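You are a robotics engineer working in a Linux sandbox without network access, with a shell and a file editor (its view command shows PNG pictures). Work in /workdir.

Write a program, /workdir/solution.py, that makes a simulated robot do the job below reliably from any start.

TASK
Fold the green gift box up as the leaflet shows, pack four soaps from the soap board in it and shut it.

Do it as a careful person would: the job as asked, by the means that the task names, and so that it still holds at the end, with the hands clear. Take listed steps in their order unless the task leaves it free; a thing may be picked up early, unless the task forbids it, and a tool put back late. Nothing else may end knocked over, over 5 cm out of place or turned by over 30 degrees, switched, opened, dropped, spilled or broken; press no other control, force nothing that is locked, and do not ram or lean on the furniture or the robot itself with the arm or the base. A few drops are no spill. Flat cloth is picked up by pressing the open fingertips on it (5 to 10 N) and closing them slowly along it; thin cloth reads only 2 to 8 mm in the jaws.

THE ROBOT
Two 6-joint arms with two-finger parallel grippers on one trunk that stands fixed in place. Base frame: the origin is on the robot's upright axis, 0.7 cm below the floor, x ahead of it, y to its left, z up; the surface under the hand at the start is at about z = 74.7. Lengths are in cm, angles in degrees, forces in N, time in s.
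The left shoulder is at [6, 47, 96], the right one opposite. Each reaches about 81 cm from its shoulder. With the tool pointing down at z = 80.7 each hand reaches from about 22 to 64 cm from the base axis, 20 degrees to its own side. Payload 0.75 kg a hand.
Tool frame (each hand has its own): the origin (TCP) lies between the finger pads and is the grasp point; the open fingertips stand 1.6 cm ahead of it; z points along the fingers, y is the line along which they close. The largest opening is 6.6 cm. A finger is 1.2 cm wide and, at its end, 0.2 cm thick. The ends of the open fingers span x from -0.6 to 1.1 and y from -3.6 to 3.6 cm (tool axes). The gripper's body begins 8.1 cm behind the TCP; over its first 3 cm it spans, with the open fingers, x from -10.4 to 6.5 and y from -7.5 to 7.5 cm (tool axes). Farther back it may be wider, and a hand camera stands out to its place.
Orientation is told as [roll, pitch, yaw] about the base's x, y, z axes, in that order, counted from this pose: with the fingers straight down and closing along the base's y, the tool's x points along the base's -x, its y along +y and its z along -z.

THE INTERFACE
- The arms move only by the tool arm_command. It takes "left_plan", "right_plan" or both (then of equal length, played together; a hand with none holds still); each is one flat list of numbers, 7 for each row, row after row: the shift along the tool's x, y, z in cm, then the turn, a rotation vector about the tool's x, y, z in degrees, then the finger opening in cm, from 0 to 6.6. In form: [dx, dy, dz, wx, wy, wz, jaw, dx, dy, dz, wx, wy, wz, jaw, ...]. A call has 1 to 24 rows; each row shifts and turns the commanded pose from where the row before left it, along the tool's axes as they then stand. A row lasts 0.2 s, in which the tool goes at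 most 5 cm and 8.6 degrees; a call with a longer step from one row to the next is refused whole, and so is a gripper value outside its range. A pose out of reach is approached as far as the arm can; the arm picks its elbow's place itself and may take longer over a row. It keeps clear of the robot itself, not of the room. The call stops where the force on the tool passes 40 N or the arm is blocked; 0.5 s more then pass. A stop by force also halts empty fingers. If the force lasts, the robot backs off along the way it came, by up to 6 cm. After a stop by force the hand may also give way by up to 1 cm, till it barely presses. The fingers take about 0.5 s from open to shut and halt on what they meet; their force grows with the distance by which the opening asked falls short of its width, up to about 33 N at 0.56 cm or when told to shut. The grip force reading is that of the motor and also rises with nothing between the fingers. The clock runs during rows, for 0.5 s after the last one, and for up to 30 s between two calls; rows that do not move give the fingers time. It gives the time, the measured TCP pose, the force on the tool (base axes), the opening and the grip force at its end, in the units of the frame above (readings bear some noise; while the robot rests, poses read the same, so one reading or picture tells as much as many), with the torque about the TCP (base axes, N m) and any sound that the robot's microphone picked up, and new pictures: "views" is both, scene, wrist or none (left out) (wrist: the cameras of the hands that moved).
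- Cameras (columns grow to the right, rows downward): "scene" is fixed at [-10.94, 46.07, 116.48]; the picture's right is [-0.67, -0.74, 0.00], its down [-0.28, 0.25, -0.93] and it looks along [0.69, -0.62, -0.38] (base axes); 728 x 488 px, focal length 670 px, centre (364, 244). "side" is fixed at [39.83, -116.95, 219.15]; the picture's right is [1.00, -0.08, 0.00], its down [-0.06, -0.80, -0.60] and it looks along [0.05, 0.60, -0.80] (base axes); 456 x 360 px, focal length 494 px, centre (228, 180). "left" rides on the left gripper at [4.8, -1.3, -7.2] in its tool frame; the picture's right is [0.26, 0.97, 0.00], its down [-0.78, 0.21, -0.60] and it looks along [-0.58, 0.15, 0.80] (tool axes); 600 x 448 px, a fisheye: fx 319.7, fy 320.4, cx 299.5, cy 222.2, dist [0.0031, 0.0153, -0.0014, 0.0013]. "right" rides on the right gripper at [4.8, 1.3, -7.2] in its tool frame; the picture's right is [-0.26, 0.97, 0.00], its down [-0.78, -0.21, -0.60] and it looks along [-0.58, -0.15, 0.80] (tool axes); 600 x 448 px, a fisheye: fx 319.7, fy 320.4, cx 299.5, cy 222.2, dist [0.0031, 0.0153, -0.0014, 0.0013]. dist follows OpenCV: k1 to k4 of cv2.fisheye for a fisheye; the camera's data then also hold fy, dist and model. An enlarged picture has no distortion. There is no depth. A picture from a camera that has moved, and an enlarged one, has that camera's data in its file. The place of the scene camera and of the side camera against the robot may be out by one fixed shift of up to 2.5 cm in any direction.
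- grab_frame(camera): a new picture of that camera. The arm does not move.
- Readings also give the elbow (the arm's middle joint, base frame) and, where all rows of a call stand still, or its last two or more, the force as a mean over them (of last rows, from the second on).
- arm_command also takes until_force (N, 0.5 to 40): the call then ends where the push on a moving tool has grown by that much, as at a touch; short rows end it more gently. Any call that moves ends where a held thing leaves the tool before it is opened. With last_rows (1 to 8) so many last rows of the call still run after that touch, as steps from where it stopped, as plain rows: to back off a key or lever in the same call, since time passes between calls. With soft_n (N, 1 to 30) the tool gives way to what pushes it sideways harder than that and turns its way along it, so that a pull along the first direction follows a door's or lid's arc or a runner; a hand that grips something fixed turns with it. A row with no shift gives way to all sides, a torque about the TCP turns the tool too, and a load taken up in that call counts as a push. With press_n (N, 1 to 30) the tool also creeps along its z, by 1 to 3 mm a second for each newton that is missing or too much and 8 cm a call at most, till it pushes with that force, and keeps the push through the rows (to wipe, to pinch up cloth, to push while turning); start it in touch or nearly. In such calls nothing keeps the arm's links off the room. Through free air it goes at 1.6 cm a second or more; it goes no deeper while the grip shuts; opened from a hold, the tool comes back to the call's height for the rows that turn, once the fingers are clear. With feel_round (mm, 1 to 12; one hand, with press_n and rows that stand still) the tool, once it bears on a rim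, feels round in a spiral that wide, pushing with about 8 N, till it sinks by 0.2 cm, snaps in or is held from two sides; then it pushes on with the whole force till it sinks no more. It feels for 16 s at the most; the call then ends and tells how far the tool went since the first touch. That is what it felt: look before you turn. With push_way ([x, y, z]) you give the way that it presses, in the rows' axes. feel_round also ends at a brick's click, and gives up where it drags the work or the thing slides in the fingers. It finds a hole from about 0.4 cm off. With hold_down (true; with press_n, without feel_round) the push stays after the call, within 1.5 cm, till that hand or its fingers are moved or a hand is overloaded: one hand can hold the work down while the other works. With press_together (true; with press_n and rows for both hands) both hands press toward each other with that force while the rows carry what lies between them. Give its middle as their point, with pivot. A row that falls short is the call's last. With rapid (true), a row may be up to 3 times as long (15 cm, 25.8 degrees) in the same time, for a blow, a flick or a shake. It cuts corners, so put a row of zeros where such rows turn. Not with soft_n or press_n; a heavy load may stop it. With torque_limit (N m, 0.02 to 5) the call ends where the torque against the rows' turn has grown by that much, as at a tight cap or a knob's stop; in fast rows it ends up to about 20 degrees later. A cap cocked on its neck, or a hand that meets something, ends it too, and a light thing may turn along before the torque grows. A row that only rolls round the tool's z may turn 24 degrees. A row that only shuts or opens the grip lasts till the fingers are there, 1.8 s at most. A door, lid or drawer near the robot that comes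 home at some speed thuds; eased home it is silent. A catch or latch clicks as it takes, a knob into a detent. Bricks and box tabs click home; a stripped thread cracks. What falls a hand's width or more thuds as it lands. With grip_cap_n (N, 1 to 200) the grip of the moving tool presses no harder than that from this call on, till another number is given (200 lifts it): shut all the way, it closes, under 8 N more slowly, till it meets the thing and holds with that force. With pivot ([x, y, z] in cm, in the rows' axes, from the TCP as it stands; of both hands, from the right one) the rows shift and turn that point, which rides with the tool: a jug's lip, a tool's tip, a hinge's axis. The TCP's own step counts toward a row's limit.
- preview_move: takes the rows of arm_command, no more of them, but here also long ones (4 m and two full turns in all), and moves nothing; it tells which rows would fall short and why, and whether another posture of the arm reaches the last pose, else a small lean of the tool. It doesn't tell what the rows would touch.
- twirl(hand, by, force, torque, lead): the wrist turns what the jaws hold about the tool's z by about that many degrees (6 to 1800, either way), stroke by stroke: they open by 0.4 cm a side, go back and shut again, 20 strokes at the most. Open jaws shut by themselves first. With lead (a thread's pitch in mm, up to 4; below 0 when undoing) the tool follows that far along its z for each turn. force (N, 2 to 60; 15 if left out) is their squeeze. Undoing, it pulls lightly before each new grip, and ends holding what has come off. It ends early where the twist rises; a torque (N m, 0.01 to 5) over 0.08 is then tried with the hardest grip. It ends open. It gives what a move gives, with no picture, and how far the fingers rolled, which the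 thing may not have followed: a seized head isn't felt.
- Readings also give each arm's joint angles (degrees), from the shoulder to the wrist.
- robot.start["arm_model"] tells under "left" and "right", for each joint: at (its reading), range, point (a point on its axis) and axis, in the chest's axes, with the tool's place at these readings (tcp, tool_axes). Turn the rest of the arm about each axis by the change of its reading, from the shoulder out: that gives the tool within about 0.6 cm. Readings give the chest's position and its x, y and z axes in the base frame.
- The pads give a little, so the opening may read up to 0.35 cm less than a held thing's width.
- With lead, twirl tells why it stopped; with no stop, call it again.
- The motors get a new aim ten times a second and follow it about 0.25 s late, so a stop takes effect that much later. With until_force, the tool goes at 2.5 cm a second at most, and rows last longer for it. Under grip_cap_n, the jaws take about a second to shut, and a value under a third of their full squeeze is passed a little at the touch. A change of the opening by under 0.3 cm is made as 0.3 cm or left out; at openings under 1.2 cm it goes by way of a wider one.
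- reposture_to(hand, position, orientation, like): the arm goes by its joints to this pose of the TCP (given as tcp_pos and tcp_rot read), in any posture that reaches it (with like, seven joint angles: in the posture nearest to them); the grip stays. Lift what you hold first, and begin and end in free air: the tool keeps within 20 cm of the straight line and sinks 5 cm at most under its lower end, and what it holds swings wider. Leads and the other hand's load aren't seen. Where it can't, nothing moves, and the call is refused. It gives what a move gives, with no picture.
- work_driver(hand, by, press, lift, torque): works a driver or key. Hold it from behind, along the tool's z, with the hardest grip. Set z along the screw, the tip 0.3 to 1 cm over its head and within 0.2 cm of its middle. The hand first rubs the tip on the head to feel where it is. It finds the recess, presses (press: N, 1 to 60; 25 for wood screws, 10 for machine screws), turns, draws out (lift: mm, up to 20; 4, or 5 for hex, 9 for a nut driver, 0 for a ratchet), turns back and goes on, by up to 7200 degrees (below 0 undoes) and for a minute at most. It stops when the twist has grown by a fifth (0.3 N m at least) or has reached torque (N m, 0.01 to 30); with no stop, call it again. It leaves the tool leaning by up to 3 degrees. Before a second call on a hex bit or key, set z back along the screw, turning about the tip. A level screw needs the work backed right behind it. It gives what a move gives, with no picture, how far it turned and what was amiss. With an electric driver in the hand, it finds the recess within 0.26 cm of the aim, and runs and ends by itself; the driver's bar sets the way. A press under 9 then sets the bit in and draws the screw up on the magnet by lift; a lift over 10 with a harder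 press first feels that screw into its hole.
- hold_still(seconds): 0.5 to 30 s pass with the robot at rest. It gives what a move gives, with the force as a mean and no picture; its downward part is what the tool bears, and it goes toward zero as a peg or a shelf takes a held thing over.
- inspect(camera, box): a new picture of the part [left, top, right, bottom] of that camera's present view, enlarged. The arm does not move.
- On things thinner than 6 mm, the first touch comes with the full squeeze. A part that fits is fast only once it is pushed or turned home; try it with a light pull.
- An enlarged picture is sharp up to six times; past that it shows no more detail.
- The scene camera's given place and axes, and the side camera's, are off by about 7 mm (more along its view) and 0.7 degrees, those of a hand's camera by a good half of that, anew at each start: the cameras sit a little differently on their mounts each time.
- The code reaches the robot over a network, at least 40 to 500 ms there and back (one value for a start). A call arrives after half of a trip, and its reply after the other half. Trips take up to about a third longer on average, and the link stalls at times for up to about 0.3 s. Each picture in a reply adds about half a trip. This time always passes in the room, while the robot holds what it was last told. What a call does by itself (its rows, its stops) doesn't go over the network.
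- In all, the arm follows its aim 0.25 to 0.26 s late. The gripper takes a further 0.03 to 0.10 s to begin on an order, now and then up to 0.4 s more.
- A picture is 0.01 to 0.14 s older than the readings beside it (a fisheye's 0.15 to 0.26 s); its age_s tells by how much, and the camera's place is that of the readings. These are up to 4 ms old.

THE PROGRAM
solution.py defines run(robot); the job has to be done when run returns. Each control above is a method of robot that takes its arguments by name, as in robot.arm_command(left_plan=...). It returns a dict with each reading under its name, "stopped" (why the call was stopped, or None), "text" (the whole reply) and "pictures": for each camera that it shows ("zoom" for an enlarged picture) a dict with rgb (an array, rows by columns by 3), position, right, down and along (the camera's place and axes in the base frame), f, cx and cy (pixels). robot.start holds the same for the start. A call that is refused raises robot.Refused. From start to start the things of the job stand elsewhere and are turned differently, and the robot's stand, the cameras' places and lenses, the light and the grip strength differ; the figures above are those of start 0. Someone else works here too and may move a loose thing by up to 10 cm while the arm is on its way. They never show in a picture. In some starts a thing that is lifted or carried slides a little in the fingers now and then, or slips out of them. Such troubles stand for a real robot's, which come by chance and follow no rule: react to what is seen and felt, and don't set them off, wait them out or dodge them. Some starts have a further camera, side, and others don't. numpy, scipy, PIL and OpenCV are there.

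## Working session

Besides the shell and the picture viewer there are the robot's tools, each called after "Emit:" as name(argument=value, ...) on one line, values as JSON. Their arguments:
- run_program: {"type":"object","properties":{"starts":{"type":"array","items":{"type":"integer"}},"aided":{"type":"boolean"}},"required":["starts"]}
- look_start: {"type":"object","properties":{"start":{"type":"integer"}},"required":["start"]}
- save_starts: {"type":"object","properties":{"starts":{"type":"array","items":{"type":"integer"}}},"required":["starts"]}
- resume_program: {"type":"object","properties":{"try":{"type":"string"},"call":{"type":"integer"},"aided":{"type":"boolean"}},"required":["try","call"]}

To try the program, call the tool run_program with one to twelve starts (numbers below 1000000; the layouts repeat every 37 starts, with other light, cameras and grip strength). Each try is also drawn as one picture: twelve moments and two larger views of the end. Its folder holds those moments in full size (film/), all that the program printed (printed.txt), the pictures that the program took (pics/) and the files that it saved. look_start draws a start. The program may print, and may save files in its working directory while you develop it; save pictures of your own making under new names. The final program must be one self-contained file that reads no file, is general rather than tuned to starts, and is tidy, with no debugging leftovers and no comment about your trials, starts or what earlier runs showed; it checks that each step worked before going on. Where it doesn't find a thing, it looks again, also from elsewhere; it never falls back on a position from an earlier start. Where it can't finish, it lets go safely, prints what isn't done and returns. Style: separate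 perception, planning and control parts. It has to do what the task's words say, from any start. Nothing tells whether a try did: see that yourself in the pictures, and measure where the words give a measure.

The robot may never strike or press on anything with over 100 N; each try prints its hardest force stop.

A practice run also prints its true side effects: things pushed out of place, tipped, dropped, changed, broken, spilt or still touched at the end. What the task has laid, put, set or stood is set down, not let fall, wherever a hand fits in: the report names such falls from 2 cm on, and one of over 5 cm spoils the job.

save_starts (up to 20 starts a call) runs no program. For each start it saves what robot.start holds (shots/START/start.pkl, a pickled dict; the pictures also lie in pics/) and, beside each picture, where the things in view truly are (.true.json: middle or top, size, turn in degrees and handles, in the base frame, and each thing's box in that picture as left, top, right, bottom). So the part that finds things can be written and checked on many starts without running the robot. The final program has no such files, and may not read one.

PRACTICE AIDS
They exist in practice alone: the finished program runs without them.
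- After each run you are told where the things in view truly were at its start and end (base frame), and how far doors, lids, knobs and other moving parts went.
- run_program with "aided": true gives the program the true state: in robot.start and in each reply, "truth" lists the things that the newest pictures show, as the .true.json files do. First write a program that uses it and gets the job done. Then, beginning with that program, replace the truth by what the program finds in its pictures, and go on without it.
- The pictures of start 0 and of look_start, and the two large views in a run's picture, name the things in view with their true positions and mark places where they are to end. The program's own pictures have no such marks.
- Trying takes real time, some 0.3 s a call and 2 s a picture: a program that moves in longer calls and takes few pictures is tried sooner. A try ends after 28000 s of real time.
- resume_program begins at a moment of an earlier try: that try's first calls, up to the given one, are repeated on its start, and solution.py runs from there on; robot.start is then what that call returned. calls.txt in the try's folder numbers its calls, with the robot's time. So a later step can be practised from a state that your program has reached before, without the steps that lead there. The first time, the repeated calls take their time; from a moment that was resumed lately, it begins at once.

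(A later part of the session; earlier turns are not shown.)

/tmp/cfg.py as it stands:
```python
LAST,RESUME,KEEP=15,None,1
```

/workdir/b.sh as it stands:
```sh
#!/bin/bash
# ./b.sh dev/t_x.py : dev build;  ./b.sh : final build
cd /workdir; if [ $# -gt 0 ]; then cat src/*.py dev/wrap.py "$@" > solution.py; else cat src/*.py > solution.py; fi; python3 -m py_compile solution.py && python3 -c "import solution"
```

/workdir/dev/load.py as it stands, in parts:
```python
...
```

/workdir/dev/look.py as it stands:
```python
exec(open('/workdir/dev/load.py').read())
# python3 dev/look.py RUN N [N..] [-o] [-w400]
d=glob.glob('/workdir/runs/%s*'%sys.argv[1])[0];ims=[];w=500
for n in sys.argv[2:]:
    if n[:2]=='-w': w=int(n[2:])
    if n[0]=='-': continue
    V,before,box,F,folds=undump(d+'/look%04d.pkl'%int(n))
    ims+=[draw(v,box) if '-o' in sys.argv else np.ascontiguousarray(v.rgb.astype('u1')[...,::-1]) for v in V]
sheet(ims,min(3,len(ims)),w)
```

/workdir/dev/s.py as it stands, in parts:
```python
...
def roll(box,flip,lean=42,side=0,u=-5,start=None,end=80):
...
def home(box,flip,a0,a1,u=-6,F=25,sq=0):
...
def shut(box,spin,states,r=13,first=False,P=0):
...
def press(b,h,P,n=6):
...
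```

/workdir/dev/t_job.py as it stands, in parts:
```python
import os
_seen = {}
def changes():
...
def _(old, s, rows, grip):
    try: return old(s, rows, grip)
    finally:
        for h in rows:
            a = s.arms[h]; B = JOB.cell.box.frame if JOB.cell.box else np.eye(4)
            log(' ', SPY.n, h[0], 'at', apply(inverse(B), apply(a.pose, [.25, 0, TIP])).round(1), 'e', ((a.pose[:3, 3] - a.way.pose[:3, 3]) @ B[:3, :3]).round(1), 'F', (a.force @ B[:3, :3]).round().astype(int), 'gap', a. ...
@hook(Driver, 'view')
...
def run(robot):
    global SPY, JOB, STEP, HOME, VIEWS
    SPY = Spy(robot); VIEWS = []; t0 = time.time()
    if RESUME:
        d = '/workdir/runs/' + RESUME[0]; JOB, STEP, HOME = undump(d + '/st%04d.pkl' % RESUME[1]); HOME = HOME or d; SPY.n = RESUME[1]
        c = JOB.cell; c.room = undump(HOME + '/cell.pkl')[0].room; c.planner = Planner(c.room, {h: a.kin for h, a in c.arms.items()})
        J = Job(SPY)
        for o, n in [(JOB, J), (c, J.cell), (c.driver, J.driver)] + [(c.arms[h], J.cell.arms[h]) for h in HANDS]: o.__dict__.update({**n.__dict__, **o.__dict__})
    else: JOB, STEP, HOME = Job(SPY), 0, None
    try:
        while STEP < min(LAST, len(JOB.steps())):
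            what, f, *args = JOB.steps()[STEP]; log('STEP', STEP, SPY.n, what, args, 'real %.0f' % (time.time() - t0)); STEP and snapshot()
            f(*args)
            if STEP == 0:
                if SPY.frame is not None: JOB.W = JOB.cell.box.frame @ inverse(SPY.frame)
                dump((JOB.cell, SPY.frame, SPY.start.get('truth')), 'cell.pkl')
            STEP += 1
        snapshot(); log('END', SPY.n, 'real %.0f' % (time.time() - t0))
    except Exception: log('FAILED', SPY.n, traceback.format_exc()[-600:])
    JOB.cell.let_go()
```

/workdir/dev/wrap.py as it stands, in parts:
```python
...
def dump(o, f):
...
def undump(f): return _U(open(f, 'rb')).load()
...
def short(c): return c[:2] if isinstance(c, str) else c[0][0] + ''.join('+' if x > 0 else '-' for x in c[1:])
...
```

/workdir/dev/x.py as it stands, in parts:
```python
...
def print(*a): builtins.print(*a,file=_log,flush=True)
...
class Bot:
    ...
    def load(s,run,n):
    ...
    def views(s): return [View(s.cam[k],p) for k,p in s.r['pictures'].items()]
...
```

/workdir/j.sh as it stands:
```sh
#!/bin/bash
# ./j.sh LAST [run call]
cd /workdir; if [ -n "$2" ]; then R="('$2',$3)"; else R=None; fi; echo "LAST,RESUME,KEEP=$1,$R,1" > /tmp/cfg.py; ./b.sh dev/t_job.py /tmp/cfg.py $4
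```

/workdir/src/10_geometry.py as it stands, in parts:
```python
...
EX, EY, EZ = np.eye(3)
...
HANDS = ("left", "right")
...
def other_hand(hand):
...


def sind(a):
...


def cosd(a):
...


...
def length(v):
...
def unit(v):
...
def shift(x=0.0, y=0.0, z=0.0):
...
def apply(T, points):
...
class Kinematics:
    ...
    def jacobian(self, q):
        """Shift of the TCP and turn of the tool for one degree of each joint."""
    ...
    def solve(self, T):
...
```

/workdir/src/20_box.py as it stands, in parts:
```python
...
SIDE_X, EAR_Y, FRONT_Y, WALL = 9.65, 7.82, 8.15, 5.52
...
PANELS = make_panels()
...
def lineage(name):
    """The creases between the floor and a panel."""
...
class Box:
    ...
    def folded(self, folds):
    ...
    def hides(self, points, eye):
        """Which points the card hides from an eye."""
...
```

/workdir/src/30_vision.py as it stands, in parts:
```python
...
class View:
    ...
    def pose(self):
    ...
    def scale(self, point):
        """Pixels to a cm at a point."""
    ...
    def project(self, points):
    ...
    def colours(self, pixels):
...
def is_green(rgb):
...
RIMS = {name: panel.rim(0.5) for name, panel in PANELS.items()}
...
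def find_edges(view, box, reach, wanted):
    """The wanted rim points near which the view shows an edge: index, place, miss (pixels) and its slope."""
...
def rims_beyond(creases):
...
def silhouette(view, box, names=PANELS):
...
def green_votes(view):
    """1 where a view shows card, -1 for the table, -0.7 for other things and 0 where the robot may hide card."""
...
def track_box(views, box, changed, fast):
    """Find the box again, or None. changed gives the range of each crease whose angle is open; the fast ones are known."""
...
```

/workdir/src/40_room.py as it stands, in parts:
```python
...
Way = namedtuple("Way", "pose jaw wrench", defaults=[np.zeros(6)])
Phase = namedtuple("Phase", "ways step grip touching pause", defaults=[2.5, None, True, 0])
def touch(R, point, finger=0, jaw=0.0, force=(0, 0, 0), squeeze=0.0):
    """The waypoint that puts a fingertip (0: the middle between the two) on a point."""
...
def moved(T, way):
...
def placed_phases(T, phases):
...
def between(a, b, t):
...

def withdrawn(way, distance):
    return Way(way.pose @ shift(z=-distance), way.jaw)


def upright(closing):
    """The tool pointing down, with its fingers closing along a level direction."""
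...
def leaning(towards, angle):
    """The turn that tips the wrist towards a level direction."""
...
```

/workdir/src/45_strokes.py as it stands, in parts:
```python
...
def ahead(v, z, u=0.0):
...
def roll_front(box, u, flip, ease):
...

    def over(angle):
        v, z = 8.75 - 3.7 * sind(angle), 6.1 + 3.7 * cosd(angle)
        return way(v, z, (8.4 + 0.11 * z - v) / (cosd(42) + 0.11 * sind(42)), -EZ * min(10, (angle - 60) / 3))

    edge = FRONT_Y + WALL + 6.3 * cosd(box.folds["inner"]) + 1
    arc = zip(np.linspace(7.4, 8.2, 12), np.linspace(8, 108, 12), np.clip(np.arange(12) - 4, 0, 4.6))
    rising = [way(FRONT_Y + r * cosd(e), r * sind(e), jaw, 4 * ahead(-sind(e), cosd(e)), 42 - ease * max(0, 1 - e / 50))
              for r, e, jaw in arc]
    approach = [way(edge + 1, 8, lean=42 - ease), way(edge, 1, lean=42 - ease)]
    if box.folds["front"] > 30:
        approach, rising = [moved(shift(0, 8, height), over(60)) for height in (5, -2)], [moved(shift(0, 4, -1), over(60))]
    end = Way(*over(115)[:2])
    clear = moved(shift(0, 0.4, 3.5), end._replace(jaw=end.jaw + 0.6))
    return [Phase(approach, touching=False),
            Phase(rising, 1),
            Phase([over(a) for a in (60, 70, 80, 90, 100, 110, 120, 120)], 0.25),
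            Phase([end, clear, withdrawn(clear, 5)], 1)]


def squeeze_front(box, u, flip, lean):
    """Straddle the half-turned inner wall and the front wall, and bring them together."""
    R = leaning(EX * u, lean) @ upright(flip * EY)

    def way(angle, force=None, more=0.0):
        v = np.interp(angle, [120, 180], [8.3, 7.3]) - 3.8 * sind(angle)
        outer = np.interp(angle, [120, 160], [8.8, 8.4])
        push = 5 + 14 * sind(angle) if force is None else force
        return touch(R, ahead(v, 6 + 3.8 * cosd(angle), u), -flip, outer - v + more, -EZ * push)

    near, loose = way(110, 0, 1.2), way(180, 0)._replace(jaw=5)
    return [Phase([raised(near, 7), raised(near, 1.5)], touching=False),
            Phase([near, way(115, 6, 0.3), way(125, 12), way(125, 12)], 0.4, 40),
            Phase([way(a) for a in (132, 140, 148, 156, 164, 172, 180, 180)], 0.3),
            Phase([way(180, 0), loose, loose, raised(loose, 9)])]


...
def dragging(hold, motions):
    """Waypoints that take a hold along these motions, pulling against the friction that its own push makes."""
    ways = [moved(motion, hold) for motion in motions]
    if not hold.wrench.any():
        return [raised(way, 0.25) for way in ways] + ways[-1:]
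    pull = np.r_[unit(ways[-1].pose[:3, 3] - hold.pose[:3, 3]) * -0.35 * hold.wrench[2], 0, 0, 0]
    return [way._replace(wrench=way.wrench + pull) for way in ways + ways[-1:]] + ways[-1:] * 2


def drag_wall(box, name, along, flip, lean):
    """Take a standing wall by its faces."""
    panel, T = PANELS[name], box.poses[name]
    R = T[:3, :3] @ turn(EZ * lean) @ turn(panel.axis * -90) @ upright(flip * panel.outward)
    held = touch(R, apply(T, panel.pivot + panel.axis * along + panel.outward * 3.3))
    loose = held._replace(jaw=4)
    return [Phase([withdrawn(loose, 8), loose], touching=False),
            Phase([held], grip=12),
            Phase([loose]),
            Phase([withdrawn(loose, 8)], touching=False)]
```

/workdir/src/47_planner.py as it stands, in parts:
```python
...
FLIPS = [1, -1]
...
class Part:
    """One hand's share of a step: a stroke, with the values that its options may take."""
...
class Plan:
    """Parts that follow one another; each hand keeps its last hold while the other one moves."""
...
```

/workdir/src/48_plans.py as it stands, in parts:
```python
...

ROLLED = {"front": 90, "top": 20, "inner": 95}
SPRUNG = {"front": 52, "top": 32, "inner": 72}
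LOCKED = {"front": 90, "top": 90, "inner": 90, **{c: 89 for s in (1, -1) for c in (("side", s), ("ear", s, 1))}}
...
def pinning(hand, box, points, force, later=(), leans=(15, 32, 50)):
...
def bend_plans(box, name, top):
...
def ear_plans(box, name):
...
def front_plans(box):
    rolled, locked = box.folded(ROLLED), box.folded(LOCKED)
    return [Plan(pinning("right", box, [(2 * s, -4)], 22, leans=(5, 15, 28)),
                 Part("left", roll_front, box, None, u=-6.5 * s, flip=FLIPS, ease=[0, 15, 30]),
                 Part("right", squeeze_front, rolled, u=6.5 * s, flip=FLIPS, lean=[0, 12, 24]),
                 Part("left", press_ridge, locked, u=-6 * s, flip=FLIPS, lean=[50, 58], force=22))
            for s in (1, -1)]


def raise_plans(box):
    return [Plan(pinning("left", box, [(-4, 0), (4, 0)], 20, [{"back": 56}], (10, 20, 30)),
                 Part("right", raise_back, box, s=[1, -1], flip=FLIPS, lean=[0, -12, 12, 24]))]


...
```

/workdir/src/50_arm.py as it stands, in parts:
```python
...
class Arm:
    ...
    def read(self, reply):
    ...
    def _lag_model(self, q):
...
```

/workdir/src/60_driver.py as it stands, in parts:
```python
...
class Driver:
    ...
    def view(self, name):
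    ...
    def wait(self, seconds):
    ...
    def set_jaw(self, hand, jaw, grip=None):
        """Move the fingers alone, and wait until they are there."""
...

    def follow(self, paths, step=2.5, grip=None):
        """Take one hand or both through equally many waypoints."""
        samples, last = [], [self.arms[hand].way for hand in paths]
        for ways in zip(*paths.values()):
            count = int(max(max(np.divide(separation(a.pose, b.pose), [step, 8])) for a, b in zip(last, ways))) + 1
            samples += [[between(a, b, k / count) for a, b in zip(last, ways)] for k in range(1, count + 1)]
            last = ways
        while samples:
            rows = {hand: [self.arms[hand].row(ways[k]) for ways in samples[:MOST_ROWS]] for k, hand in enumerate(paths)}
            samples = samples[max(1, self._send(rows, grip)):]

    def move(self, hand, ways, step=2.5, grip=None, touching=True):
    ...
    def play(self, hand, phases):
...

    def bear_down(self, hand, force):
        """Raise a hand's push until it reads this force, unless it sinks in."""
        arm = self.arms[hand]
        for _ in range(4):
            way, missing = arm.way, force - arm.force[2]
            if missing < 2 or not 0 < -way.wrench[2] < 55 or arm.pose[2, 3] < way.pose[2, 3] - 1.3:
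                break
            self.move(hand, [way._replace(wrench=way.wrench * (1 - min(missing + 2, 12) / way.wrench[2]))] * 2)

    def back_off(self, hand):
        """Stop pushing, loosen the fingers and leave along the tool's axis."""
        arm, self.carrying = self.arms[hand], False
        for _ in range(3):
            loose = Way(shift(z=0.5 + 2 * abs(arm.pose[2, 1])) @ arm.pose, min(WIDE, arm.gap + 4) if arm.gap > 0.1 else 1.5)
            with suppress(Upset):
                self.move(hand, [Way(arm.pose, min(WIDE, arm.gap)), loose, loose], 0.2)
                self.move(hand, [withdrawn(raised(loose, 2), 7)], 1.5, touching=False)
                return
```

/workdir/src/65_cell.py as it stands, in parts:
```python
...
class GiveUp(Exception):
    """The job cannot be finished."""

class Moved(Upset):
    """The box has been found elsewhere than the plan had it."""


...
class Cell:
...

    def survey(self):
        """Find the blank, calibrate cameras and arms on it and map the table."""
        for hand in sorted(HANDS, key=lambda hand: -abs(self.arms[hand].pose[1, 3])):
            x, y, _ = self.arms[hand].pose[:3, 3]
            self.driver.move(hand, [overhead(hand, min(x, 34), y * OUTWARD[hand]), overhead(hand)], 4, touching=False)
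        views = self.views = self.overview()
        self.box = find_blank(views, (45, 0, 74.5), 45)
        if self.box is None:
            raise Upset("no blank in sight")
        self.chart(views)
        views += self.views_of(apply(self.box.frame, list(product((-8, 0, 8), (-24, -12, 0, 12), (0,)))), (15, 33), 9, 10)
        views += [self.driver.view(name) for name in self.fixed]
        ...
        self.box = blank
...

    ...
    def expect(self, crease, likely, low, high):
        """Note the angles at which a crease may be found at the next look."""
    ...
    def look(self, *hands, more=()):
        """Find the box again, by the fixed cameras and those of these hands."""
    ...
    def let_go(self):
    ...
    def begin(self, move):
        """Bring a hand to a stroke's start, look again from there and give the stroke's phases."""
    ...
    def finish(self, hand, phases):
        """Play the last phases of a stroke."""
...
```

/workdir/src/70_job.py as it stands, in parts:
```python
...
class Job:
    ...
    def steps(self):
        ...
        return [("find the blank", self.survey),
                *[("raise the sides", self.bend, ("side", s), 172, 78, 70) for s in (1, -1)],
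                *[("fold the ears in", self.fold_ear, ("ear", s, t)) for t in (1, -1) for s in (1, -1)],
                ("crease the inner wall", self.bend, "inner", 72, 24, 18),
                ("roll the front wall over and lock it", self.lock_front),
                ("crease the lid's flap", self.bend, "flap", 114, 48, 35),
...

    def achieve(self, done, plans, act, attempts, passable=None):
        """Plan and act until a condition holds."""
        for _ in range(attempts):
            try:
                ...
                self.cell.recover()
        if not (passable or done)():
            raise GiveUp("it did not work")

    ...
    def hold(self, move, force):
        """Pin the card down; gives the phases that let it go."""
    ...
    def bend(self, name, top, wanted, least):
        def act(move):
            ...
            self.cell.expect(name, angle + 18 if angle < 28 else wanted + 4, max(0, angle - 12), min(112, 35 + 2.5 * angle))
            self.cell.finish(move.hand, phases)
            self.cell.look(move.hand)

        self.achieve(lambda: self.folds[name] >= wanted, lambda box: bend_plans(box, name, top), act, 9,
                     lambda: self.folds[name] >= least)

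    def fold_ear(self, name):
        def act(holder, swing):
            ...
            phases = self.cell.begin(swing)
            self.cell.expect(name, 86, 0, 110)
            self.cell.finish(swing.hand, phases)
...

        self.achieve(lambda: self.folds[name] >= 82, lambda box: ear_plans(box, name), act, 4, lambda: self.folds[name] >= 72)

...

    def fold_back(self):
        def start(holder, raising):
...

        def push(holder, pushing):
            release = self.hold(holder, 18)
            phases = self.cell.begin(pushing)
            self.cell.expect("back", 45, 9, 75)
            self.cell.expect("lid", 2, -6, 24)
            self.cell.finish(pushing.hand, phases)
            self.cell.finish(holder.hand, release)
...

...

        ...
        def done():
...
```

```bash
cd /workdir && python3 dev/look.py 075_start6 259 -o -w450; cat > dev/err1.py <<'E'
exec(open('/workdir/dev/load.py').read())
# crease errors at all looks of a run, as recorded
import collections
E=collections.defaultdict(list)
for f in sorted(glob.glob('runs/%s*/look*.pkl'%sys.argv[1])):
    V,before,box,F,folds=undump(f)
    for c in before[1]:
        if c in folds and folds[c]>50: E[short(c)[:1] if not isinstance(c,str) else c].append('%s:%s:%d%+d'%(f.split('start')[1].split('/')[0],f[-8:-4].lstrip('0'),folds[c],box.folds[c]-folds[c]))
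for k in E: print(k,*E[k])
E
timeout 500 python3 dev/err1.py 075
```

```text
s 0:145:71+0 0:174:83+0 0:287:73+0 0:302:82+0 1:149:77-1 1:164:88+0 1:225:72+0 1:241:87+0 4:149:75+0 4:164:88+0 4:254:74+0 4:284:89+12 5:138:72+0 5:153:87-1 5:273:72+0 5:289:87+0 6:168:69+0 6:184:85+0 6:259:76+16 7:162:73+0 7:177:80+0 7:280:71+0 7:295:83+0
e 0:340:80-5 0:363:83-1 0:386:83-8 0:409:83+3 0:434:84+0 0:459:86+0 0:483:88-4 1:279:85-3 1:314:86+0 1:338:86-2 1:361:87+0 1:384:86+0 4:322:86-7 4:345:86-7 4:368:87-1 4:393:94-4 4:417:87-1 5:327:83+0 5:363:85+0 5:386:87+1 5:410:89-4 6:296:82-4 6:319:88-4 6:342:84+2 6:367:87+2 6:390:89+1 7:332:80+0 7:355:82+0 7:391:84+6 7:415:87+0 7:438:87-3
flap 0:632:57+1 1:732:59+0 4:735:59+0 5:676:57+1 7:621:51+1
w 0:679:69+0 0:694:94+0 0:758:70+0 0:787:98+6 1:778:71+0 1:793:96+11 1:855:75+1 1:870:98+1 4:797:65-1 4:812:97-1 4:871:76+0 4:886:97+0 5:750:70+0 5:765:94+0 5:824:77+0 5:853:97+0 7:668:71+0 7:683:96+0 7:742:71+0 7:771:97+4
inner 1:516:76-9 1:584:79+4 1:641:79-5 4:550:51+0 4:616:75-4 4:645:75-4 5:542:67+1 5:584:67+0 6:504:75-3 6:560:77-4 6:642:76-5 6:692:73+22
front 1:584:52+0 1:641:52-1 4:550:51+0 4:616:51+0 4:645:51+0 6:504:52-1 6:560:52-1 6:642:52+0 6:692:53-1
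lid 4:1216:61+0 4:1251:94-1 7:1204:56+0 7:1244:92+0
back 4:1251:87-1 7:1244:88+0
```

View /workdir/pics/m.png

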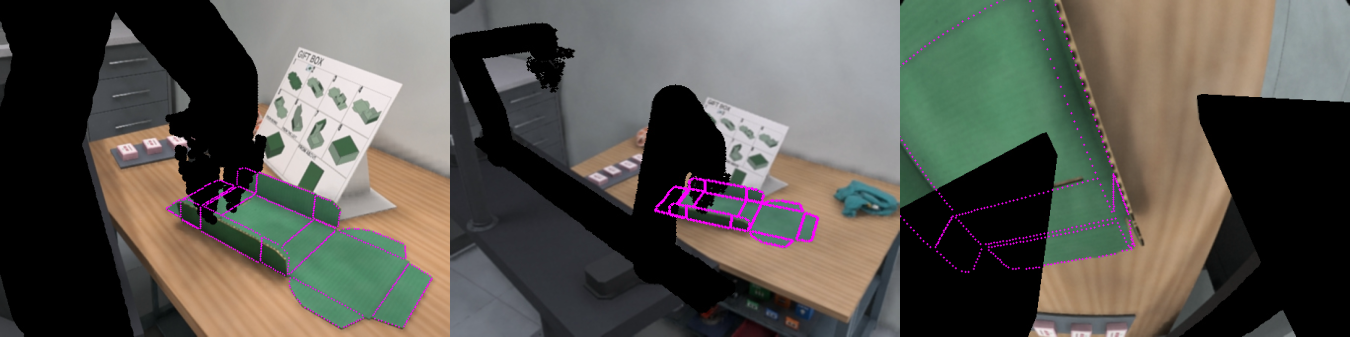

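```bash
cd /workdir && sed -n '1,/^def find_edges/p' src/30_vision.py | sed -n '/^class View/,$p'
```

```text
class View:
    """One picture, with the lens and the place from which it was taken."""

    def __init__(self, camera, picture):
        self.camera = camera
        self.joints = camera.arm.joints.copy() if camera.arm else None
        self.focal = np.array([picture["f"], picture.get("fy", picture["f"])])
        self.size = np.array(picture["rgb"].shape[1::-1])
        self.dist = picture["dist"] if picture.get("model") == "fisheye" else None
        self.centre = np.array([picture["cx"], picture["cy"]]) - (0.5 if self.dist is None else 0)
        self.rgb = cv2.GaussianBlur(np.asarray(picture["rgb"], np.float32), (0, 0), 0.8)
        self._pose = self._correction = None

    @property
    def pose(self):
        if self._correction is not self.camera.correction:
            arm = self.camera.arm
            carrier = arm.kin.forward(self.joints + arm.offset) if arm else np.eye(4)
            self._pose, self._correction = carrier @ self.camera.on_mount(), self.camera.correction
        return self._pose

    @property
    def image(self):
        """The picture without the camera's colour cast."""
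        return self.rgb * self.camera.gain

    def scale(self, point):
        """Pixels to a cm at a point."""
        return self.focal[0] / length(point - self.pose[:3, 3])

    def blot(self, centres, radius):
        """Black out balls that stand in the way."""
        centres = centres[apply(inverse(self.pose), centres)[:, 2] > radius]
        for centre, pixel in zip(centres, np.clip(self.project(centres), -9999, 9999)):
            cv2.circle(self.rgb, (int(pixel[0]), int(pixel[1])), int(radius * self.scale(centre)), (0, 0, 0), -1)

    def blot_finger(self, points):
        """Black out a convex body right before the lens."""
        pixels = np.clip(self.project(points), -9999, 9999).astype(np.int32)
        cv2.fillConvexPoly(self.rgb, cv2.convexHull(pixels), (0, 0, 0))

    def _radius(self, angle):
        return angle * np.polyval([*self.dist[::-1], 1], angle ** 2)

    def project(self, points):
        local = apply(inverse(self.pose), points)
        if self.dist is None:
            return self.centre + self.focal * local[..., :2] / np.maximum(local[..., 2:], 1e-3)
        angle = np.arctan2(length(local[..., :2]), local[..., 2])
        return self.centre + self.focal * unit(local[..., :2]) * self._radius(angle)[..., None]

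    def shows(self, pixels, margin=2):
        inside = ((pixels > margin) & (pixels < self.size - 1 - margin)).all(-1)
        return inside & (length((pixels - self.centre) / self.focal) < 1.08)

    def colours(self, pixels):
        flat = np.asarray(pixels, np.float32).reshape(-1, 2)
        grid = np.resize(flat, (len(flat) // 1024 + 1, 1024, 2))
        found = cv2.remap(self.rgb, grid, None, cv2.INTER_LINEAR).reshape(-1, 3)[:len(flat)]
        return found.reshape(*pixels.shape[:-1], 3) * self.camera.gain * self.shows(pixels)[..., None]

    def sensitivity(self, points, slopes):
        """How measures with these slopes at these points change with the camera's corrections."""
        T = self.pose
        columns = np.zeros((len(points), 12))
        columns[:, :3] = slopes @ T[:3, :3]
        columns[:, 3:6] = np.radians(np.cross(points - T[:3, 3], slopes)) @ T[:3, :3]
        if self.camera.arm:
            kin, q = self.camera.arm.kin, self.joints + self.camera.arm.offset
            levers = np.radians(np.cross(points - kin.forward(q)[:3, 3], slopes))
            columns[:, 6:] = np.c_[slopes, levers] @ kin.jacobian(q)
        return -columns


def is_green(rgb):
    r, g, b = np.moveaxis(rgb, -1, 0)
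    return (g - r > 0.1 * (g + r + 30)) & (g - b > 0.04 * (g + b))


def is_dark(rgb):
    """The robot's own parts, or nothing seen."""
    return (rgb.max(-1) < 75) & ~is_green(rgb)


# ======================================================================================
# Perception: the box
# ======================================================================================

def best_match(votes, margin, points, layers, turns):
    """Where, in cells from the margin, and at which turn points gather most votes, each in its layer; and the mean vote."""
    rows, columns = np.subtract(votes.shape[:2], 2 * margin)
    best = None, None, -np.inf
    for yaw in turns:
        offsets = np.round(points @ turn(EZ * yaw).T).astype(int) + margin
        score = sum(votes[x:x + rows, y:y + columns, layer] for (x, y, _), layer in zip(offsets, layers)) / len(points)
        if score.max() > best[2]:
            best = np.array(np.unravel_index(score.argmax(), score.shape)), yaw, score.max()
    return best


def search_box(views, box, centre, span, turns):
    """The place within a span of a centre at which the box covers most green, and its score."""
    points = box.placed(np.eye(4)).surface(2.5)
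    levels, level_of = np.unique(np.round(points[:, 2] / 1.5), return_inverse=True)
    cells = np.arange(-span - 38, span + 39.0)
    grid = np.stack(np.meshgrid(cells, cells, levels * 1.5, indexing="ij"), -1) + centre
    votes, seen = np.zeros(grid.shape[:3]), np.full(grid.shape[:3], 0.3)
    for view in views:
        rgb = view.colours(view.project(grid))
        votes += np.where(is_green(rgb), 1.0, -0.3) * ~is_dark(rgb)
        seen += ~is_dark(rgb)
    cell, yaw, score = best_match(votes / seen, 38, points, level_of, turns)
    return box.placed(flat_pose(*(cell - span + centre[:2]), yaw, centre[2])), score


RIMS = {name: panel.rim(0.5) for name, panel in PANELS.items()}
RIM_CREASES = np.vstack([np.tile([c in lineage(name) for c in CREASES], (len(RIMS[name][0]), 1)) for name in PANELS])


def find_steps(view, pixels, ways, reach):
    """How far along each way from each pixel the green ends, where it clearly does."""
    along = np.arange(-reach - 2.5, reach + 2.6, 0.5)
    rgb = view.colours(pixels[:, None] + ways[:, None] * along[:, None])
    green, excess = is_green(rgb), rgb[..., 1] - rgb[..., 0]
    beyond = rgb[:, 10:]
    plain = ~green[:, 10:] & (~is_dark(beyond) | (beyond[..., 0] > 1.35 * beyond[..., 2] + 3))
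    drop = (excess[:, 4:-6] - excess[:, 6:-4]) * (green[:, :-10] & plain)
    along = along[5:-5]
    peak = np.clip((drop * (1 - 0.5 * np.abs(along) / reach)).argmax(1), 1, len(along) - 2)
    before, at, after = (drop[np.arange(len(peak)), peak + k] for k in (-1, 0, 1))
    found = (at > 3) & (at >= np.maximum(before, after)) & (np.minimum(before, after) > 0)
    return along[peak] + 0.25 * (before - after) / np.minimum(before - 2 * at + after, -1e-6), found


def find_edges(view, box, reach, wanted):
```

```bash
cd /workdir && cat > dev/err2.py <<'E'
exec(open('/workdir/dev/load.py').read())
def cut(view, box, names):
    eye, total = view.pose[:3, 3], 0
    for name in names:
        T, (places, normals) = box.poses[name], RIMS[name]
        points = apply(T, np.c_[places+normals*.2, np.zeros(len(places))])
        facing = (unit(eye - points) * (normals @ T[:3, :2].T)).sum(1) > 0.6
        ok=facing & ~box.hides(points, eye)
        points = apply(T, np.c_[places, np.zeros(len(places))])
        rgb = view.colours(view.project(points[:, None] + np.outer([0, -0.5, 0.5], T[:3, 2])))
        total += 0.5*(ok*(rgb[:,0,0] > rgb[:,0,1]) * is_green(rgb[:,1:]).mean(1)**2).sum()
    return total
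for a in sys.argv[1:]:
    s,n=a.split(':');V,before,box,F,folds=undump('runs/075_start%s/look%04d.pkl'%(s,int(n)))
    c=list(before[1])[0];moving = [name for name in PANELS if c in lineage(name)]
    A=np.arange(-20,21,4)+round(folds[c]);print(a,c,round(folds[c]),round(box.folds[c]),A)
    for v in V:
        vote=green_votes(v)* ~silhouette(v, box, set(PANELS) - set(moving));scale = v.scale(apply(box.poses[c], PANELS[c].pivot));G=[box.folded({c:x}) for x in A]
        r=np.array([[vote[silhouette(v, g, moving)].sum() / scale ** 2,.3*len(find_edges(v, g, max(1.5, 0.2 * scale), rims_beyond([c]))[0]),cut(v,g,moving)] for g in G]).T
        print('  %s %2d'%(v.camera.arm.hand[0] if v.camera.arm else 'f',scale),*[(x-x[5]).round().astype(int) for x in r])
E
timeout 500 python3 dev/err2.py 6:259 4:284 0:386 4:322 7:391 1:793 | sed 's/  */ /g'
```

```text
6:259 ('side', -1) 76 92 [56 60 64 68 72 76 80 84 88 92 96]
 f 7 [0 0 0 0 0 0 0 0 0 0 0] [-1 -3 -2 -1 -1 0 -1 0 -1 0 -1] [0 0 0 0 0 0 0 0 0 0 0]
 f 3 [0 0 0 0 0 0 0 0 0 0 0] [-3 -2 -3 1 0 0 1 0 0 1 1] [0 0 0 0 0 0 0 0 0 0 0]
 r 17 [-42 -34 -27 -18 -9 0 5 3 4 4 4] [-2 -2 -2 -2 -2 0 -2 -2 4 5 6] [-3 -3 -3 -3 -3 0 -3 -3 -3 -3 -3]
4:284 ('side', -1) 90 102 [ 70 74 78 82 86 90 94 98 102 106 110]
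 f 8 [ 0 0 0 0 0 0 0 0 0 -1 -1] [-4 -4 -4 -3 1 0 2 2 1 1 1] [1 1 0 1 2 0 0 0 0 0 0]
 f 3 [-1 0 0 0 0 0 0 0 0 0 0] [0 0 0 0 0 0 0 0 4 4 5] [1 0 0 0 0 0 0 0 0 0 0]
 r 17 [-32 -25 -19 -12 -5 0 -1 0 0 0 0] [1 2 1 1 1 0 0 8 8 6 7] [-1 -1 -1 -1 2 0 -1 -1 -1 -1 -1]
0:386 ('ear', 1, 1) 83 75 [ 63 67 71 75 79 83 87 91 95 99 103]
 f 7 [0 0 0 0 0 0 0 0 0 0 0] [ 0 0 0 0 0 0 -1 -1 0 -1 0] [0 0 0 0 0 0 0 0 0 0 0]
 f 2 [0 0 0 0 0 0 0 0 0 0 0] [ 0 0 0 0 -1 0 0 0 0 1 0] [0 0 0 0 0 0 0 0 0 0 0]
 l 11 [0 0 0 0 0 0 0 0 0 0 0] [-1 -1 -1 -1 -1 0 -1 -1 -1 -1 -1] [-2 -2 -2 -2 -2 0 -2 -2 -2 -2 -2]
 r 18 [0 0 0 0 0 0 0 0 0 0 0] [0 0 0 0 0 0 0 0 0 1 0] [-3 -3 -3 -3 -1 0 -3 -3 -3 -3 -3]
4:322 ('ear', 1, 1) 86 79 [ 66 70 74 78 82 86 90 94 98 102 106]
 f 7 [-1 0 0 0 0 0 0 0 -1 -1 -1] [0 1 0 1 1 0 0 0 0 0 0] [0 0 0 0 0 0 0 0 0 0 0]
 f 3 [0 0 0 0 0 0 0 0 0 0 0] [0 0 0 0 0 0 0 0 0 0 0] [0 0 0 0 0 0 0 0 0 0 0]
 l 13 [0 0 0 0 0 0 0 0 0 0 0] [0 0 0 0 0 0 0 0 0 0 0] [0 0 0 0 0 0 0 0 0 0 0]
 r 17 [-1 -1 0 0 0 0 0 0 0 0 0] [0 0 0 0 0 0 1 0 1 1 0] [-3 -2 -2 -2 -2 0 -2 -3 -3 -3 -3]
7:391 ('ear', -1, 1) 84 91 [ 64 68 72 76 80 84 88 92 96 100 104]
 f 8 [0 0 0 0 0 0 0 0 0 0 0] [0 0 0 0 0 0 0 0 0 0 0] [0 0 0 0 0 0 0 0 0 0 0]
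 f 3 [0 0 0 0 0 0 0 0 0 0 0] [-1 0 0 0 0 0 0 -1 0 0 -1] [0 0 0 0 0 0 0 0 0 0 0]
 l 15 [0 0 0 0 0 0 0 0 0 0 0] [0 0 0 0 0 0 0 0 0 0 0] [0 0 0 0 0 0 0 0 0 0 0]
 r 19 [0 0 0 0 0 0 0 0 0 0 0] [-1 -1 -1 -1 0 0 0 0 -1 -1 -1] [-4 -4 -3 -3 -2 0 -4 -4 -4 -4 -4]
1:793 ('wing', 1) 96 108 [ 76 80 84 88 92 96 100 104 108 112 116]
 f 6 [0 0 0 0 0 0 0 0 0 0 0] [-3 -2 -1 1 1 0 0 -1 0 0 -1] [0 0 0 0 0 0 0 0 0 0 0]
 f 3 [-6 -5 -3 -2 -1 0 0 0 0 0 0] [0 0 0 0 0 0 0 0 0 0 0] [0 0 0 0 0 0 0 0 0 0 0]
 r 18 [-22 -18 -14 -9 -5 0 1 1 1 1 1] [0 0 0 0 0 0 0 0 0 0 0] [-2 -2 -2 -2 -2 0 -2 -2 -2 -2 -2]
```

```bash
cd /workdir && python3 - <<'E'
import sys;sys.path.insert(0,'dev');from ed import sub
sub('30',('def read_crease','def agreement'),'''def cut_edge_shown(view, box, name):
    """How many rim points of a panel a view shows end on: as the brown of the cut, with green on either side."""
    eye, T, (places, normals) = view.pose[:3, 3], box.poses[name], RIMS[name]
    points, outward = places @ T[:3, :2].T + T[:3, 3], normals @ T[:3, :2].T
    rgb = view.colours(view.project(points[:, None] + np.outer([0, -0.5, 0.5], T[:3, 2])))
    brown = ((unit(eye - points) * outward).sum(1) > 0.6) & (rgb[:, 0, 0] > rgb[:, 0, 1])
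    return (is_green(rgb[brown, 1:]).mean(1) ** 2) @ ~box.hides((points + 0.2 * outward)[brown], eye)


def read_crease(votes, box, crease, low, high):
    """The box with that angle of one crease at which silhouette and edges agree best with the views."""
    moving = [name for name in PANELS if crease in lineage(name)]
    pivot, axis = apply(box.poses[crease], PANELS[crease].pivot), box.poses[crease][:3, :3] @ PANELS[crease].axis
    guesses = [box.folded({crease: angle}) for angle in np.arange(low, high + 1, 2.0)]
    scores = np.array([-abs(guess.folds[crease] - box.folds[crease]) / 20 for guess in guesses])
    for view, vote in votes.items():
        vote, scale = vote * ~silhouette(view, box, set(PANELS) - set(moving)), view.scale(pivot)
        for i, guess in enumerate(guesses):
            edges = find_edges(view, guess, max(1.5, 0.2 * scale), rims_beyond([crease]))[1]
            scores[i] += vote[silhouette(view, guess, moving)].sum() / scale ** 2
            scores[i] += 0.3 * (length(np.cross(edges - pivot, axis)) > 0.5).sum()
            scores[i] += 2 * sum(cut_edge_shown(view, guess, name) for name in moving)
    return guesses[scores.argmax()]


''')
E
cat > dev/err3.py <<'E'
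exec(open('/workdir/dev/load.py').read())
# re-track the looks of a run that had open creases
import collections
E=collections.defaultdict(list);T=[]
for f in sorted(glob.glob('runs/%s*/look*.pkl'%sys.argv[1])):
    V,before,box,F,folds=undump(f);ch=dict(before[1])
    if not ch: continue
    for c in list(ch):
        if c[0]=='ear': ch[c]=(-45,110)
        if c[0]=='side' and ch[c][1]>100: ch.update({('ear',c[1],t):(-40,12) for t in (1,-1)})
    t=time.time();box=track_box(V,before[0],ch,());T+=[time.time()-t]
    tag='%s:%s'%(f.split('start')[1].split('/')[0],f[-8:-4].lstrip('0'))
    if box is None: E['fail'].append((tag,0,99));continue
    for c in ch:
        if c in folds: E[short(c)[:1] if not isinstance(c,str) else c].append((tag,folds[c],box.folds[c]-folds[c]))
for k in E: print(k,len(E[k]),*['%s:%d%+d'%x for x in E[k] if abs(x[2])>2.5])
print(np.mean(T),max(T))
E
(timeout 560 python3 dev/err3.py '075_start[014]' > /tmp/a &  timeout 560 python3 dev/err3.py '075_start[567]' > /tmp/b; wait); cat /tmp/a /tmp/b
```

```text
s 32
e 54 1:149:0+2 1:164:-12+3 4:457:-19-12
inner 15 1:516:76-38 1:584:79-7 1:641:79-7 4:645:75-5
flap 9
w 24 1:793:96-3
back 8 4:1205:35+15
lid 6 4:946:0+3 4:1205:28-6 4:1251:94-3
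front 6
top 6 1:516:30+32 1:584:30+7 1:641:29+7 4:645:38+5
1.9848841261640888 19.620394468307495
s 36
e 50 6:168:0+4 6:259:-1+10 6:296:82-3 6:319:88-3 6:342:84-6 6:367:87+2
inner 15 6:504:75-6 6:642:76-5 6:692:73-15
front 6
top 6 6:504:34+7 6:560:29+4 6:642:28+5 6:692:38+4
flap 7
w 16
back 6 7:1193:31+17
lid 5 5:909:0+3 7:1193:28-3 7:1244:92-4
2.1896862230802836 33.525607109069824
```

```bash
cd /workdir && python3 - <<'E'
import sys;sys.path.insert(0,'dev');from ed import sub
sub('45',('    def over(angle):','def squeeze_front'),'''    def over(angle):
        v, z = np.interp(angle, [60, 90], [8.6, 8.25]) - 3.7 * sind(angle), 6.1 + 3.7 * cosd(angle)
        return way(v, z, (8.5 + 0.04 * z - v) / (cosd(42) + 0.04 * sind(42)), -EZ * min(10, (angle - 60) / 3))

    edge = FRONT_Y + WALL + 6.3 * cosd(box.folds["inner"]) + 1
    arc = zip(np.linspace(7.4, 8.2, 12), np.linspace(8, 108, 12), np.clip(np.arange(12) - 4, 0, 4.6))
    rising = [way(FRONT_Y + r * cosd(e), r * sind(e), jaw, 4 * ahead(-sind(e), cosd(e)), 42 - ease * max(0, 1 - e / 50))
              for r, e, jaw in arc]
    end = Way(*over(112)[:2])
    clear = moved(shift(0, 0.4, 3.5), end._replace(jaw=end.jaw + 0.6))
    return [Phase([way(edge + 1, 8, lean=42 - ease), way(edge, 1, lean=42 - ease)], touching=False),
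            Phase(rising, 1),
            Phase([over(a) for a in (60, 70, 80, 90, 100, 110, 116, 116)], 0.25),
            Phase([end, clear, withdrawn(clear, 5)], 1)]


def open_front(box, flip, lean):
    """Sweep a front wall that has sprung back outward, until it lies ready to be rolled again."""
    def way(v, z):
        return touch(leaning(EY, lean) @ upright(flip * EX), ahead(v, z))

    return [Phase([way(0, 11), way(0, 4)], touching=False),
            Phase([way(8, 4), way(12, 3), way(17, 2.4), way(19, 2.4)], 1),
            Phase([way(21, 9)], touching=False)]


''',
'''    def way(angle, force=None, more=0.0):
        v = np.interp(angle, [120, 180], [8.3, 7.3]) - 3.8 * sind(angle)''','''    def way(angle, force=None, more=0.0):
        radius = np.interp(angle, [130, 170], [3.8, 4.7])
        v = np.interp(angle, [120, 180], [8.3, 7.3]) - radius * sind(angle)''',
'6 + 3.8 * cosd(angle), u)','6 + radius * cosd(angle), u)')
sub('40','def withdrawn(','''def pushing(way, force):
    return way._replace(wrench=way.wrench + np.r_[force, 0, 0, 0])


def withdrawn(''')
sub('45',('    pull = np.r_[unit','def drag_wall'),'''    pull = unit(ways[-1].pose[:3, 3] - hold.pose[:3, 3]) * -0.35 * hold.wrench[2]
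    return [pushing(way, pull) for way in ways + ways[-1:]] + ways[-1:] * 2


''')
sub('48','ROLLED = {"front": 90, "top": 20, "inner": 95}','RAISED = {"front": 83, "top": 10, "inner": 55}\nROLLED = {"front": 88, "top": 12, "inner": 102}',
'[(2 * s, -4)], 22','[(-4 * s, -4)], 22',
'def raise_plans','''def opening_plans(box):
    return [Plan(pinning("right", box, [(0, -11), (0, -6)], 12),
                 Part("left", open_front, box, None, flip=FLIPS, lean=[0, 12, 24, 32]))]


def raise_plans''')
sub('60',('    def bear_down','    def back_off'),'''    def bear_down(self, hand, force):
        """Raise a hand's push until it reads this force, unless it sinks in or nears the force stop."""
        arm = self.arms[hand]
        for _ in range(4):
            way, missing = arm.way, force - arm.force[2]
            more = min(missing + 2, (36 - length(arm.force)) / 2)
            if min(missing, more) < 1.5 or not 0 < -way.wrench[2] < 55 or arm.pose[2, 3] < way.pose[2, 3] - 1.3:
                break
            self.move(hand, [way._replace(wrench=way.wrench * (1 - more / way.wrench[2]))] * 2)

    def accompany(self, hand, phase, goal):
        """Play a phase while the other hand goes evenly to a waypoint."""
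        start, count = self.arms[other_hand(hand)].way, len(phase.ways)
        self.follow({hand: phase.ways, other_hand(hand): [between(start, goal, (k + 1) / count) for k in range(count)]}, phase.step)

''')
sub('70','''("side", s), 172, 78, 70)''','''("side", s), 172, 83, 72)''',
'''                ("crease the inner wall", self.bend, "inner", 72, 24, 18),
''','''                ("crease the inner wall", self.crease_inner_wall),
''',
'''            self.cell.finish(move.hand, phases)
            self.cell.look(move.hand)

        self.achieve(lambda: self.folds[name] >= wanted, lambda box: bend_plans(box, name, top), act, 9,
                     lambda: self.folds[name] >= least)
''','''            for panel in PANELS.values():
                if panel.parent == name and angle > 40:
                    self.cell.expect(panel.name, self.folds[panel.name], -45, 12)
            self.cell.finish(move.hand, phases)
            self.cell.look(move.hand)

        self.work_crease(name, wanted, least, lambda box: bend_plans(box, name, top), act)

    def crease_inner_wall(self):
        self.bend("inner", 72, 24, 18)
''',
'    def survey(self):','''    def work_crease(self, name, wanted, least, plans, act):
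        """Bring a crease to the least angle that will do, and then twice try for the one wanted."""
        for goal, attempts in ((least, 12), (wanted, 2), (least, 3)):
            with suppress(Failed):
                self.achieve(lambda: self.folds[name] >= goal, plans, act, attempts)
        if self.folds[name] < least:
            raise Failed("the card does not stay folded")

    def survey(self):''',
'attempts, passable=None):','attempts):',
'''        if not (passable or done)():
            raise GiveUp("it did not work")''','''        if not done():
            raise Failed("it did not work")''',
'name, 86, 0, 110)','name, 86, -45, 110)',
('        self.achieve(lambda: self.folds[name] >= 82','    def fold_back'),'''        self.work_crease(name, 81, 70, lambda box: ear_plans(box, name), act)

    def expect_front(self, folds):
        for crease, angle in folds.items():
            self.cell.expect(crease, angle, 0, 96)

    def roll_over(self, holder, roll):
        """Raise the front wall against the holder and turn the inner wall over; gives the phases that let go."""
        cell, driver = self.cell, self.driver
        release = self.hold(holder, 22)
        rolling = cell.begin(roll)
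        driver.play(roll.hand, rolling[:1])
        driver.accompany(roll.hand, rolling[1], pushing(cell.arms[holder.hand].way, 5 * cell.box.frame[:3, 1]))
        cell.box = cell.box.folded(RAISED)
        cell.expect("front", 83, 66, 94)
        cell.look(*HANDS)
        rolling = cell.phases(roll)
        driver.play(roll.hand, rolling[2:3])
        cell.box = cell.box.folded(ROLLED)
        cell.finish(holder.hand, release)
        return rolling[3:]

    def latch(self, holder, roll, squeeze, press):
        """Roll the front wall, close its two layers and push on its ridge until both tabs click home."""
        cell, driver = self.cell, self.driver
        enough = driver.clicks + 2
        try:
            release = self.roll_over(holder, roll)
            squeezing = cell.begin(squeeze)
            driver.play(squeeze.hand, squeezing[:2])
            cell.finish(roll.hand, release)
            release, inward = self.hold(press, 20), pose(None, -0.6 * cell.box.frame[:3, 1])
            driver.accompany(squeeze.hand, squeezing[2], moved(inward, cell.arms[press.hand].way))
            cell.box = cell.box.folded(LOCKED)
            for force in (24, 27, 30, 32, 32, 32):
                if driver.clicks < enough:
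                    driver.bear_down(press.hand, force)
                    driver.pinch(squeeze.hand)
            cell.finish(press.hand, placed_phases(inward, release))
            cell.finish(squeeze.hand, squeezing[3:])
        finally:
            if driver.clicks < enough:
                self.expect_front(SPRUNG)
        cell.look(*HANDS)

    def lock_front(self):
        def reopen(holder, sweep):
            release = self.hold(holder, 10)
            phases = self.cell.begin(sweep)
            self.expect_front({"front": 2, "top": 4, "inner": 26})
            self.cell.finish(sweep.hand, phases)
            self.cell.finish(holder.hand, release)
            self.cell.look(*HANDS)

        def curl():
            return self.folds["front"] + self.folds["top"] + self.folds["inner"]

        for _ in range(5):
            self.achieve(lambda: curl() < 60, opening_plans, reopen, 3)
            for s in (1, -1):
                self.fold_ear(("ear", s, 1))
            self.crease_inner_wall()
            with suppress(Failed):
                self.achieve(lambda: curl() > 245, front_plans, self.latch, 1)
                self.cell.box, self.cell.fast = self.cell.box.folded(LOCKED), tuple(LOCKED)
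                return
        raise Failed("the tabs do not catch")

''',
'''def push(holder, pushing):''','def push(holder, pusher):','begin(pushing)','begin(pusher)','finish(pushing.hand','finish(pusher.hand')
sub('65','class Moved(','''class Failed(GiveUp):
    """A step has been tried and has not worked."""


class Moved(''')
sub('60','    def follow(','''    def pinch(self, hand):
        """Squeeze hard and ease off by degrees, so that the layers between the fingers can slide while they are still shut."""
        for grip in (200, 14, 8, 4):
            self.set_jaw(hand, 0, grip)
            self.wait(2)
        self.set_jaw(hand, 1.5, 200)

    def follow(''')
sub('dev/t_job.py','''        for h in rows:
''','''        for h in rows:
            a = s.arms[h]; TQ.append((h, a.kin.solve(a.commanded) + a._lag_model(a.aim)[:, :6] @ a.state[:6], a.joints, a.kin.jacobian(a.joints), a.force, np.array(SPY.r[h + '_moment']), a.wrench))
''','_seen = {}','_seen = {}; TQ = []','    JOB.cell.let_go()',"    pickle.dump(TQ, open('tq.pkl', 'wb')); JOB.cell.let_go()")
E
./j.sh 9 075_start5 468
```

```text
(no output)
```

Emit:
resume_program(try="075_start5", call=468, aided=true)

```text
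start 5: the program ran to its end; ended at 1250 s after 183 calls; force stops 1, the hardest at 40 N; side effects: none; picture: runs/076_start5/film.png
truly, at the start (base frame, cm): green gift box middle [44.1, -23.9, 73.4], turned 156.0 degrees; soap middle [54.9, 22.3, 75.1], turned 121.0 degrees; green gift box inside top [44.0, -24.1, 73.6], turned 156.0 degrees; soap middle [41.7, 14.9, 75.1], turned 120.0 degrees; soap middle [35.4, 10.4, 75.1], turned 117.0 degrees; soap middle [48.7, 17.9, 75.1], turned 116.0 degrees; green gift box right side middle [32.7, -18.8, 73.4], turned to 0.0 degrees (shut 90.0, open 0.0); green gift box right front ear middle [37.2, -9.0, 73.4], turned to -0.0 degrees (shut 90.0, open 0.0); green gift box front wall middle [48.5, -13.9, 73.4], turned to -0.0 degrees (shut 90.0, open 0.0); green gift box right back ear middle [28.4, -28.7, 73.4], turned to 0.0 degrees (shut 90.0, open 0.0); green gift box back wall middle [39.6, -33.9, 73.4], turned to -0.0 degrees (shut 90.0, open 0.0); green gift box wall top middle [49.8, -11.1, 73.4], turned to -0.0 degrees (shut 90.0, open 0.0); soap board middle [45.2, 16.4, 73.7], turned 119.0 degrees; green gift box inner wall middle [51.0, -8.3, 73.4], turned to -0.0 degrees (shut 90.0, open 0.0); green gift box left side middle [55.4, -29.0, 73.4], turned to -0.0 degrees (shut 90.0, open 0.0); green gift box left front ear middle [59.8, -19.1, 73.4], turned to -0.0 degrees (shut 90.0, open 0.0)
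truly, at the end (base frame, cm): green gift box middle [38.9, -18.6, 73.5], turned -173.0 degrees; soap middle [54.9, 22.3, 75.1], turned 121.0 degrees; green gift box inside top [38.9, -18.8, 73.6], turned -173.0 degrees; soap middle [41.7, 14.9, 75.1], turned 120.0 degrees; soap middle [35.4, 10.4, 75.1], turned 117.0 degrees; soap middle [48.7, 17.9, 75.1], turned 116.0 degrees; green gift box right lid wing middle [30.5, -41.6, 73.5], turned to 0.0 degrees (shut 90.0, open 0.0); green gift box lid middle [41.6, -39.8, 73.4], turned to 0.0 degrees (shut 90.0, open 0.0); green gift box lid flap middle [42.9, -49.6, 73.5], turned to 0.0 degrees (shut 90.0, open 0.0); green gift box right back ear middle [33.2, -27.3, 76.3], turned to 88.6 degrees (shut 90.0, open 0.0); green gift box back wall middle [40.3, -29.5, 73.5], turned to -0.0 degrees (shut 90.0, open 0.0); green gift box left back ear middle [46.6, -25.7, 76.3], turned to 85.7 degrees (shut 90.0, open 0.0); green gift box right side middle [29.2, -19.9, 76.2], turned to 88.9 degrees (shut 90.0, open 0.0); green gift box left lid wing middle [52.9, -38.6, 73.5], turned to 0.1 degrees (shut 90.0, open 0.0); green gift box wall top middle [37.8, -10.8, 79.0], turned to 83.2 degrees (shut 90.0, open 0.0)
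truly, parts that move: green gift box right side turns from 90 (shut) to 0 (open) degrees: 0 at the start, 0 to 148.4 on the way, 88.9 at the end; green gift box right front ear turns from 90 (shut) to 0 (open) degrees: -0 at the start, -27.9 to 144.4 on the way, 89.6 at the end; green gift box front wall turns from 90 (shut) to 0 (open) degrees: -0 at the start, -3.3 to 90.5 on the way, 89.5 at the end; green gift box right back ear turns from 90 (shut) to 0 (open) degrees: 0 at the start, -28.2 to 150.5 on the way, 88.6 at the end; green gift box back wall turns from 90 (shut) to 0 (open) degrees: -0 at the start, -1.9 to 0.5 on the way, -0 at the end; green gift box wall top turns from 90 (shut) to 0 (open) degrees: -0 at the start, -5.5 to 83.3 on the way, 83.2 at the end; green gift box inner wall turns from 90 (shut) to 0 (open) degrees: -0 at the start, -0 to 126.8 on the way, 96 at the end; green gift box left side turns from 90 (shut) to 0 (open) degrees: -0 at the start, -0 to 148.3 on the way, 88.9 at the end
```

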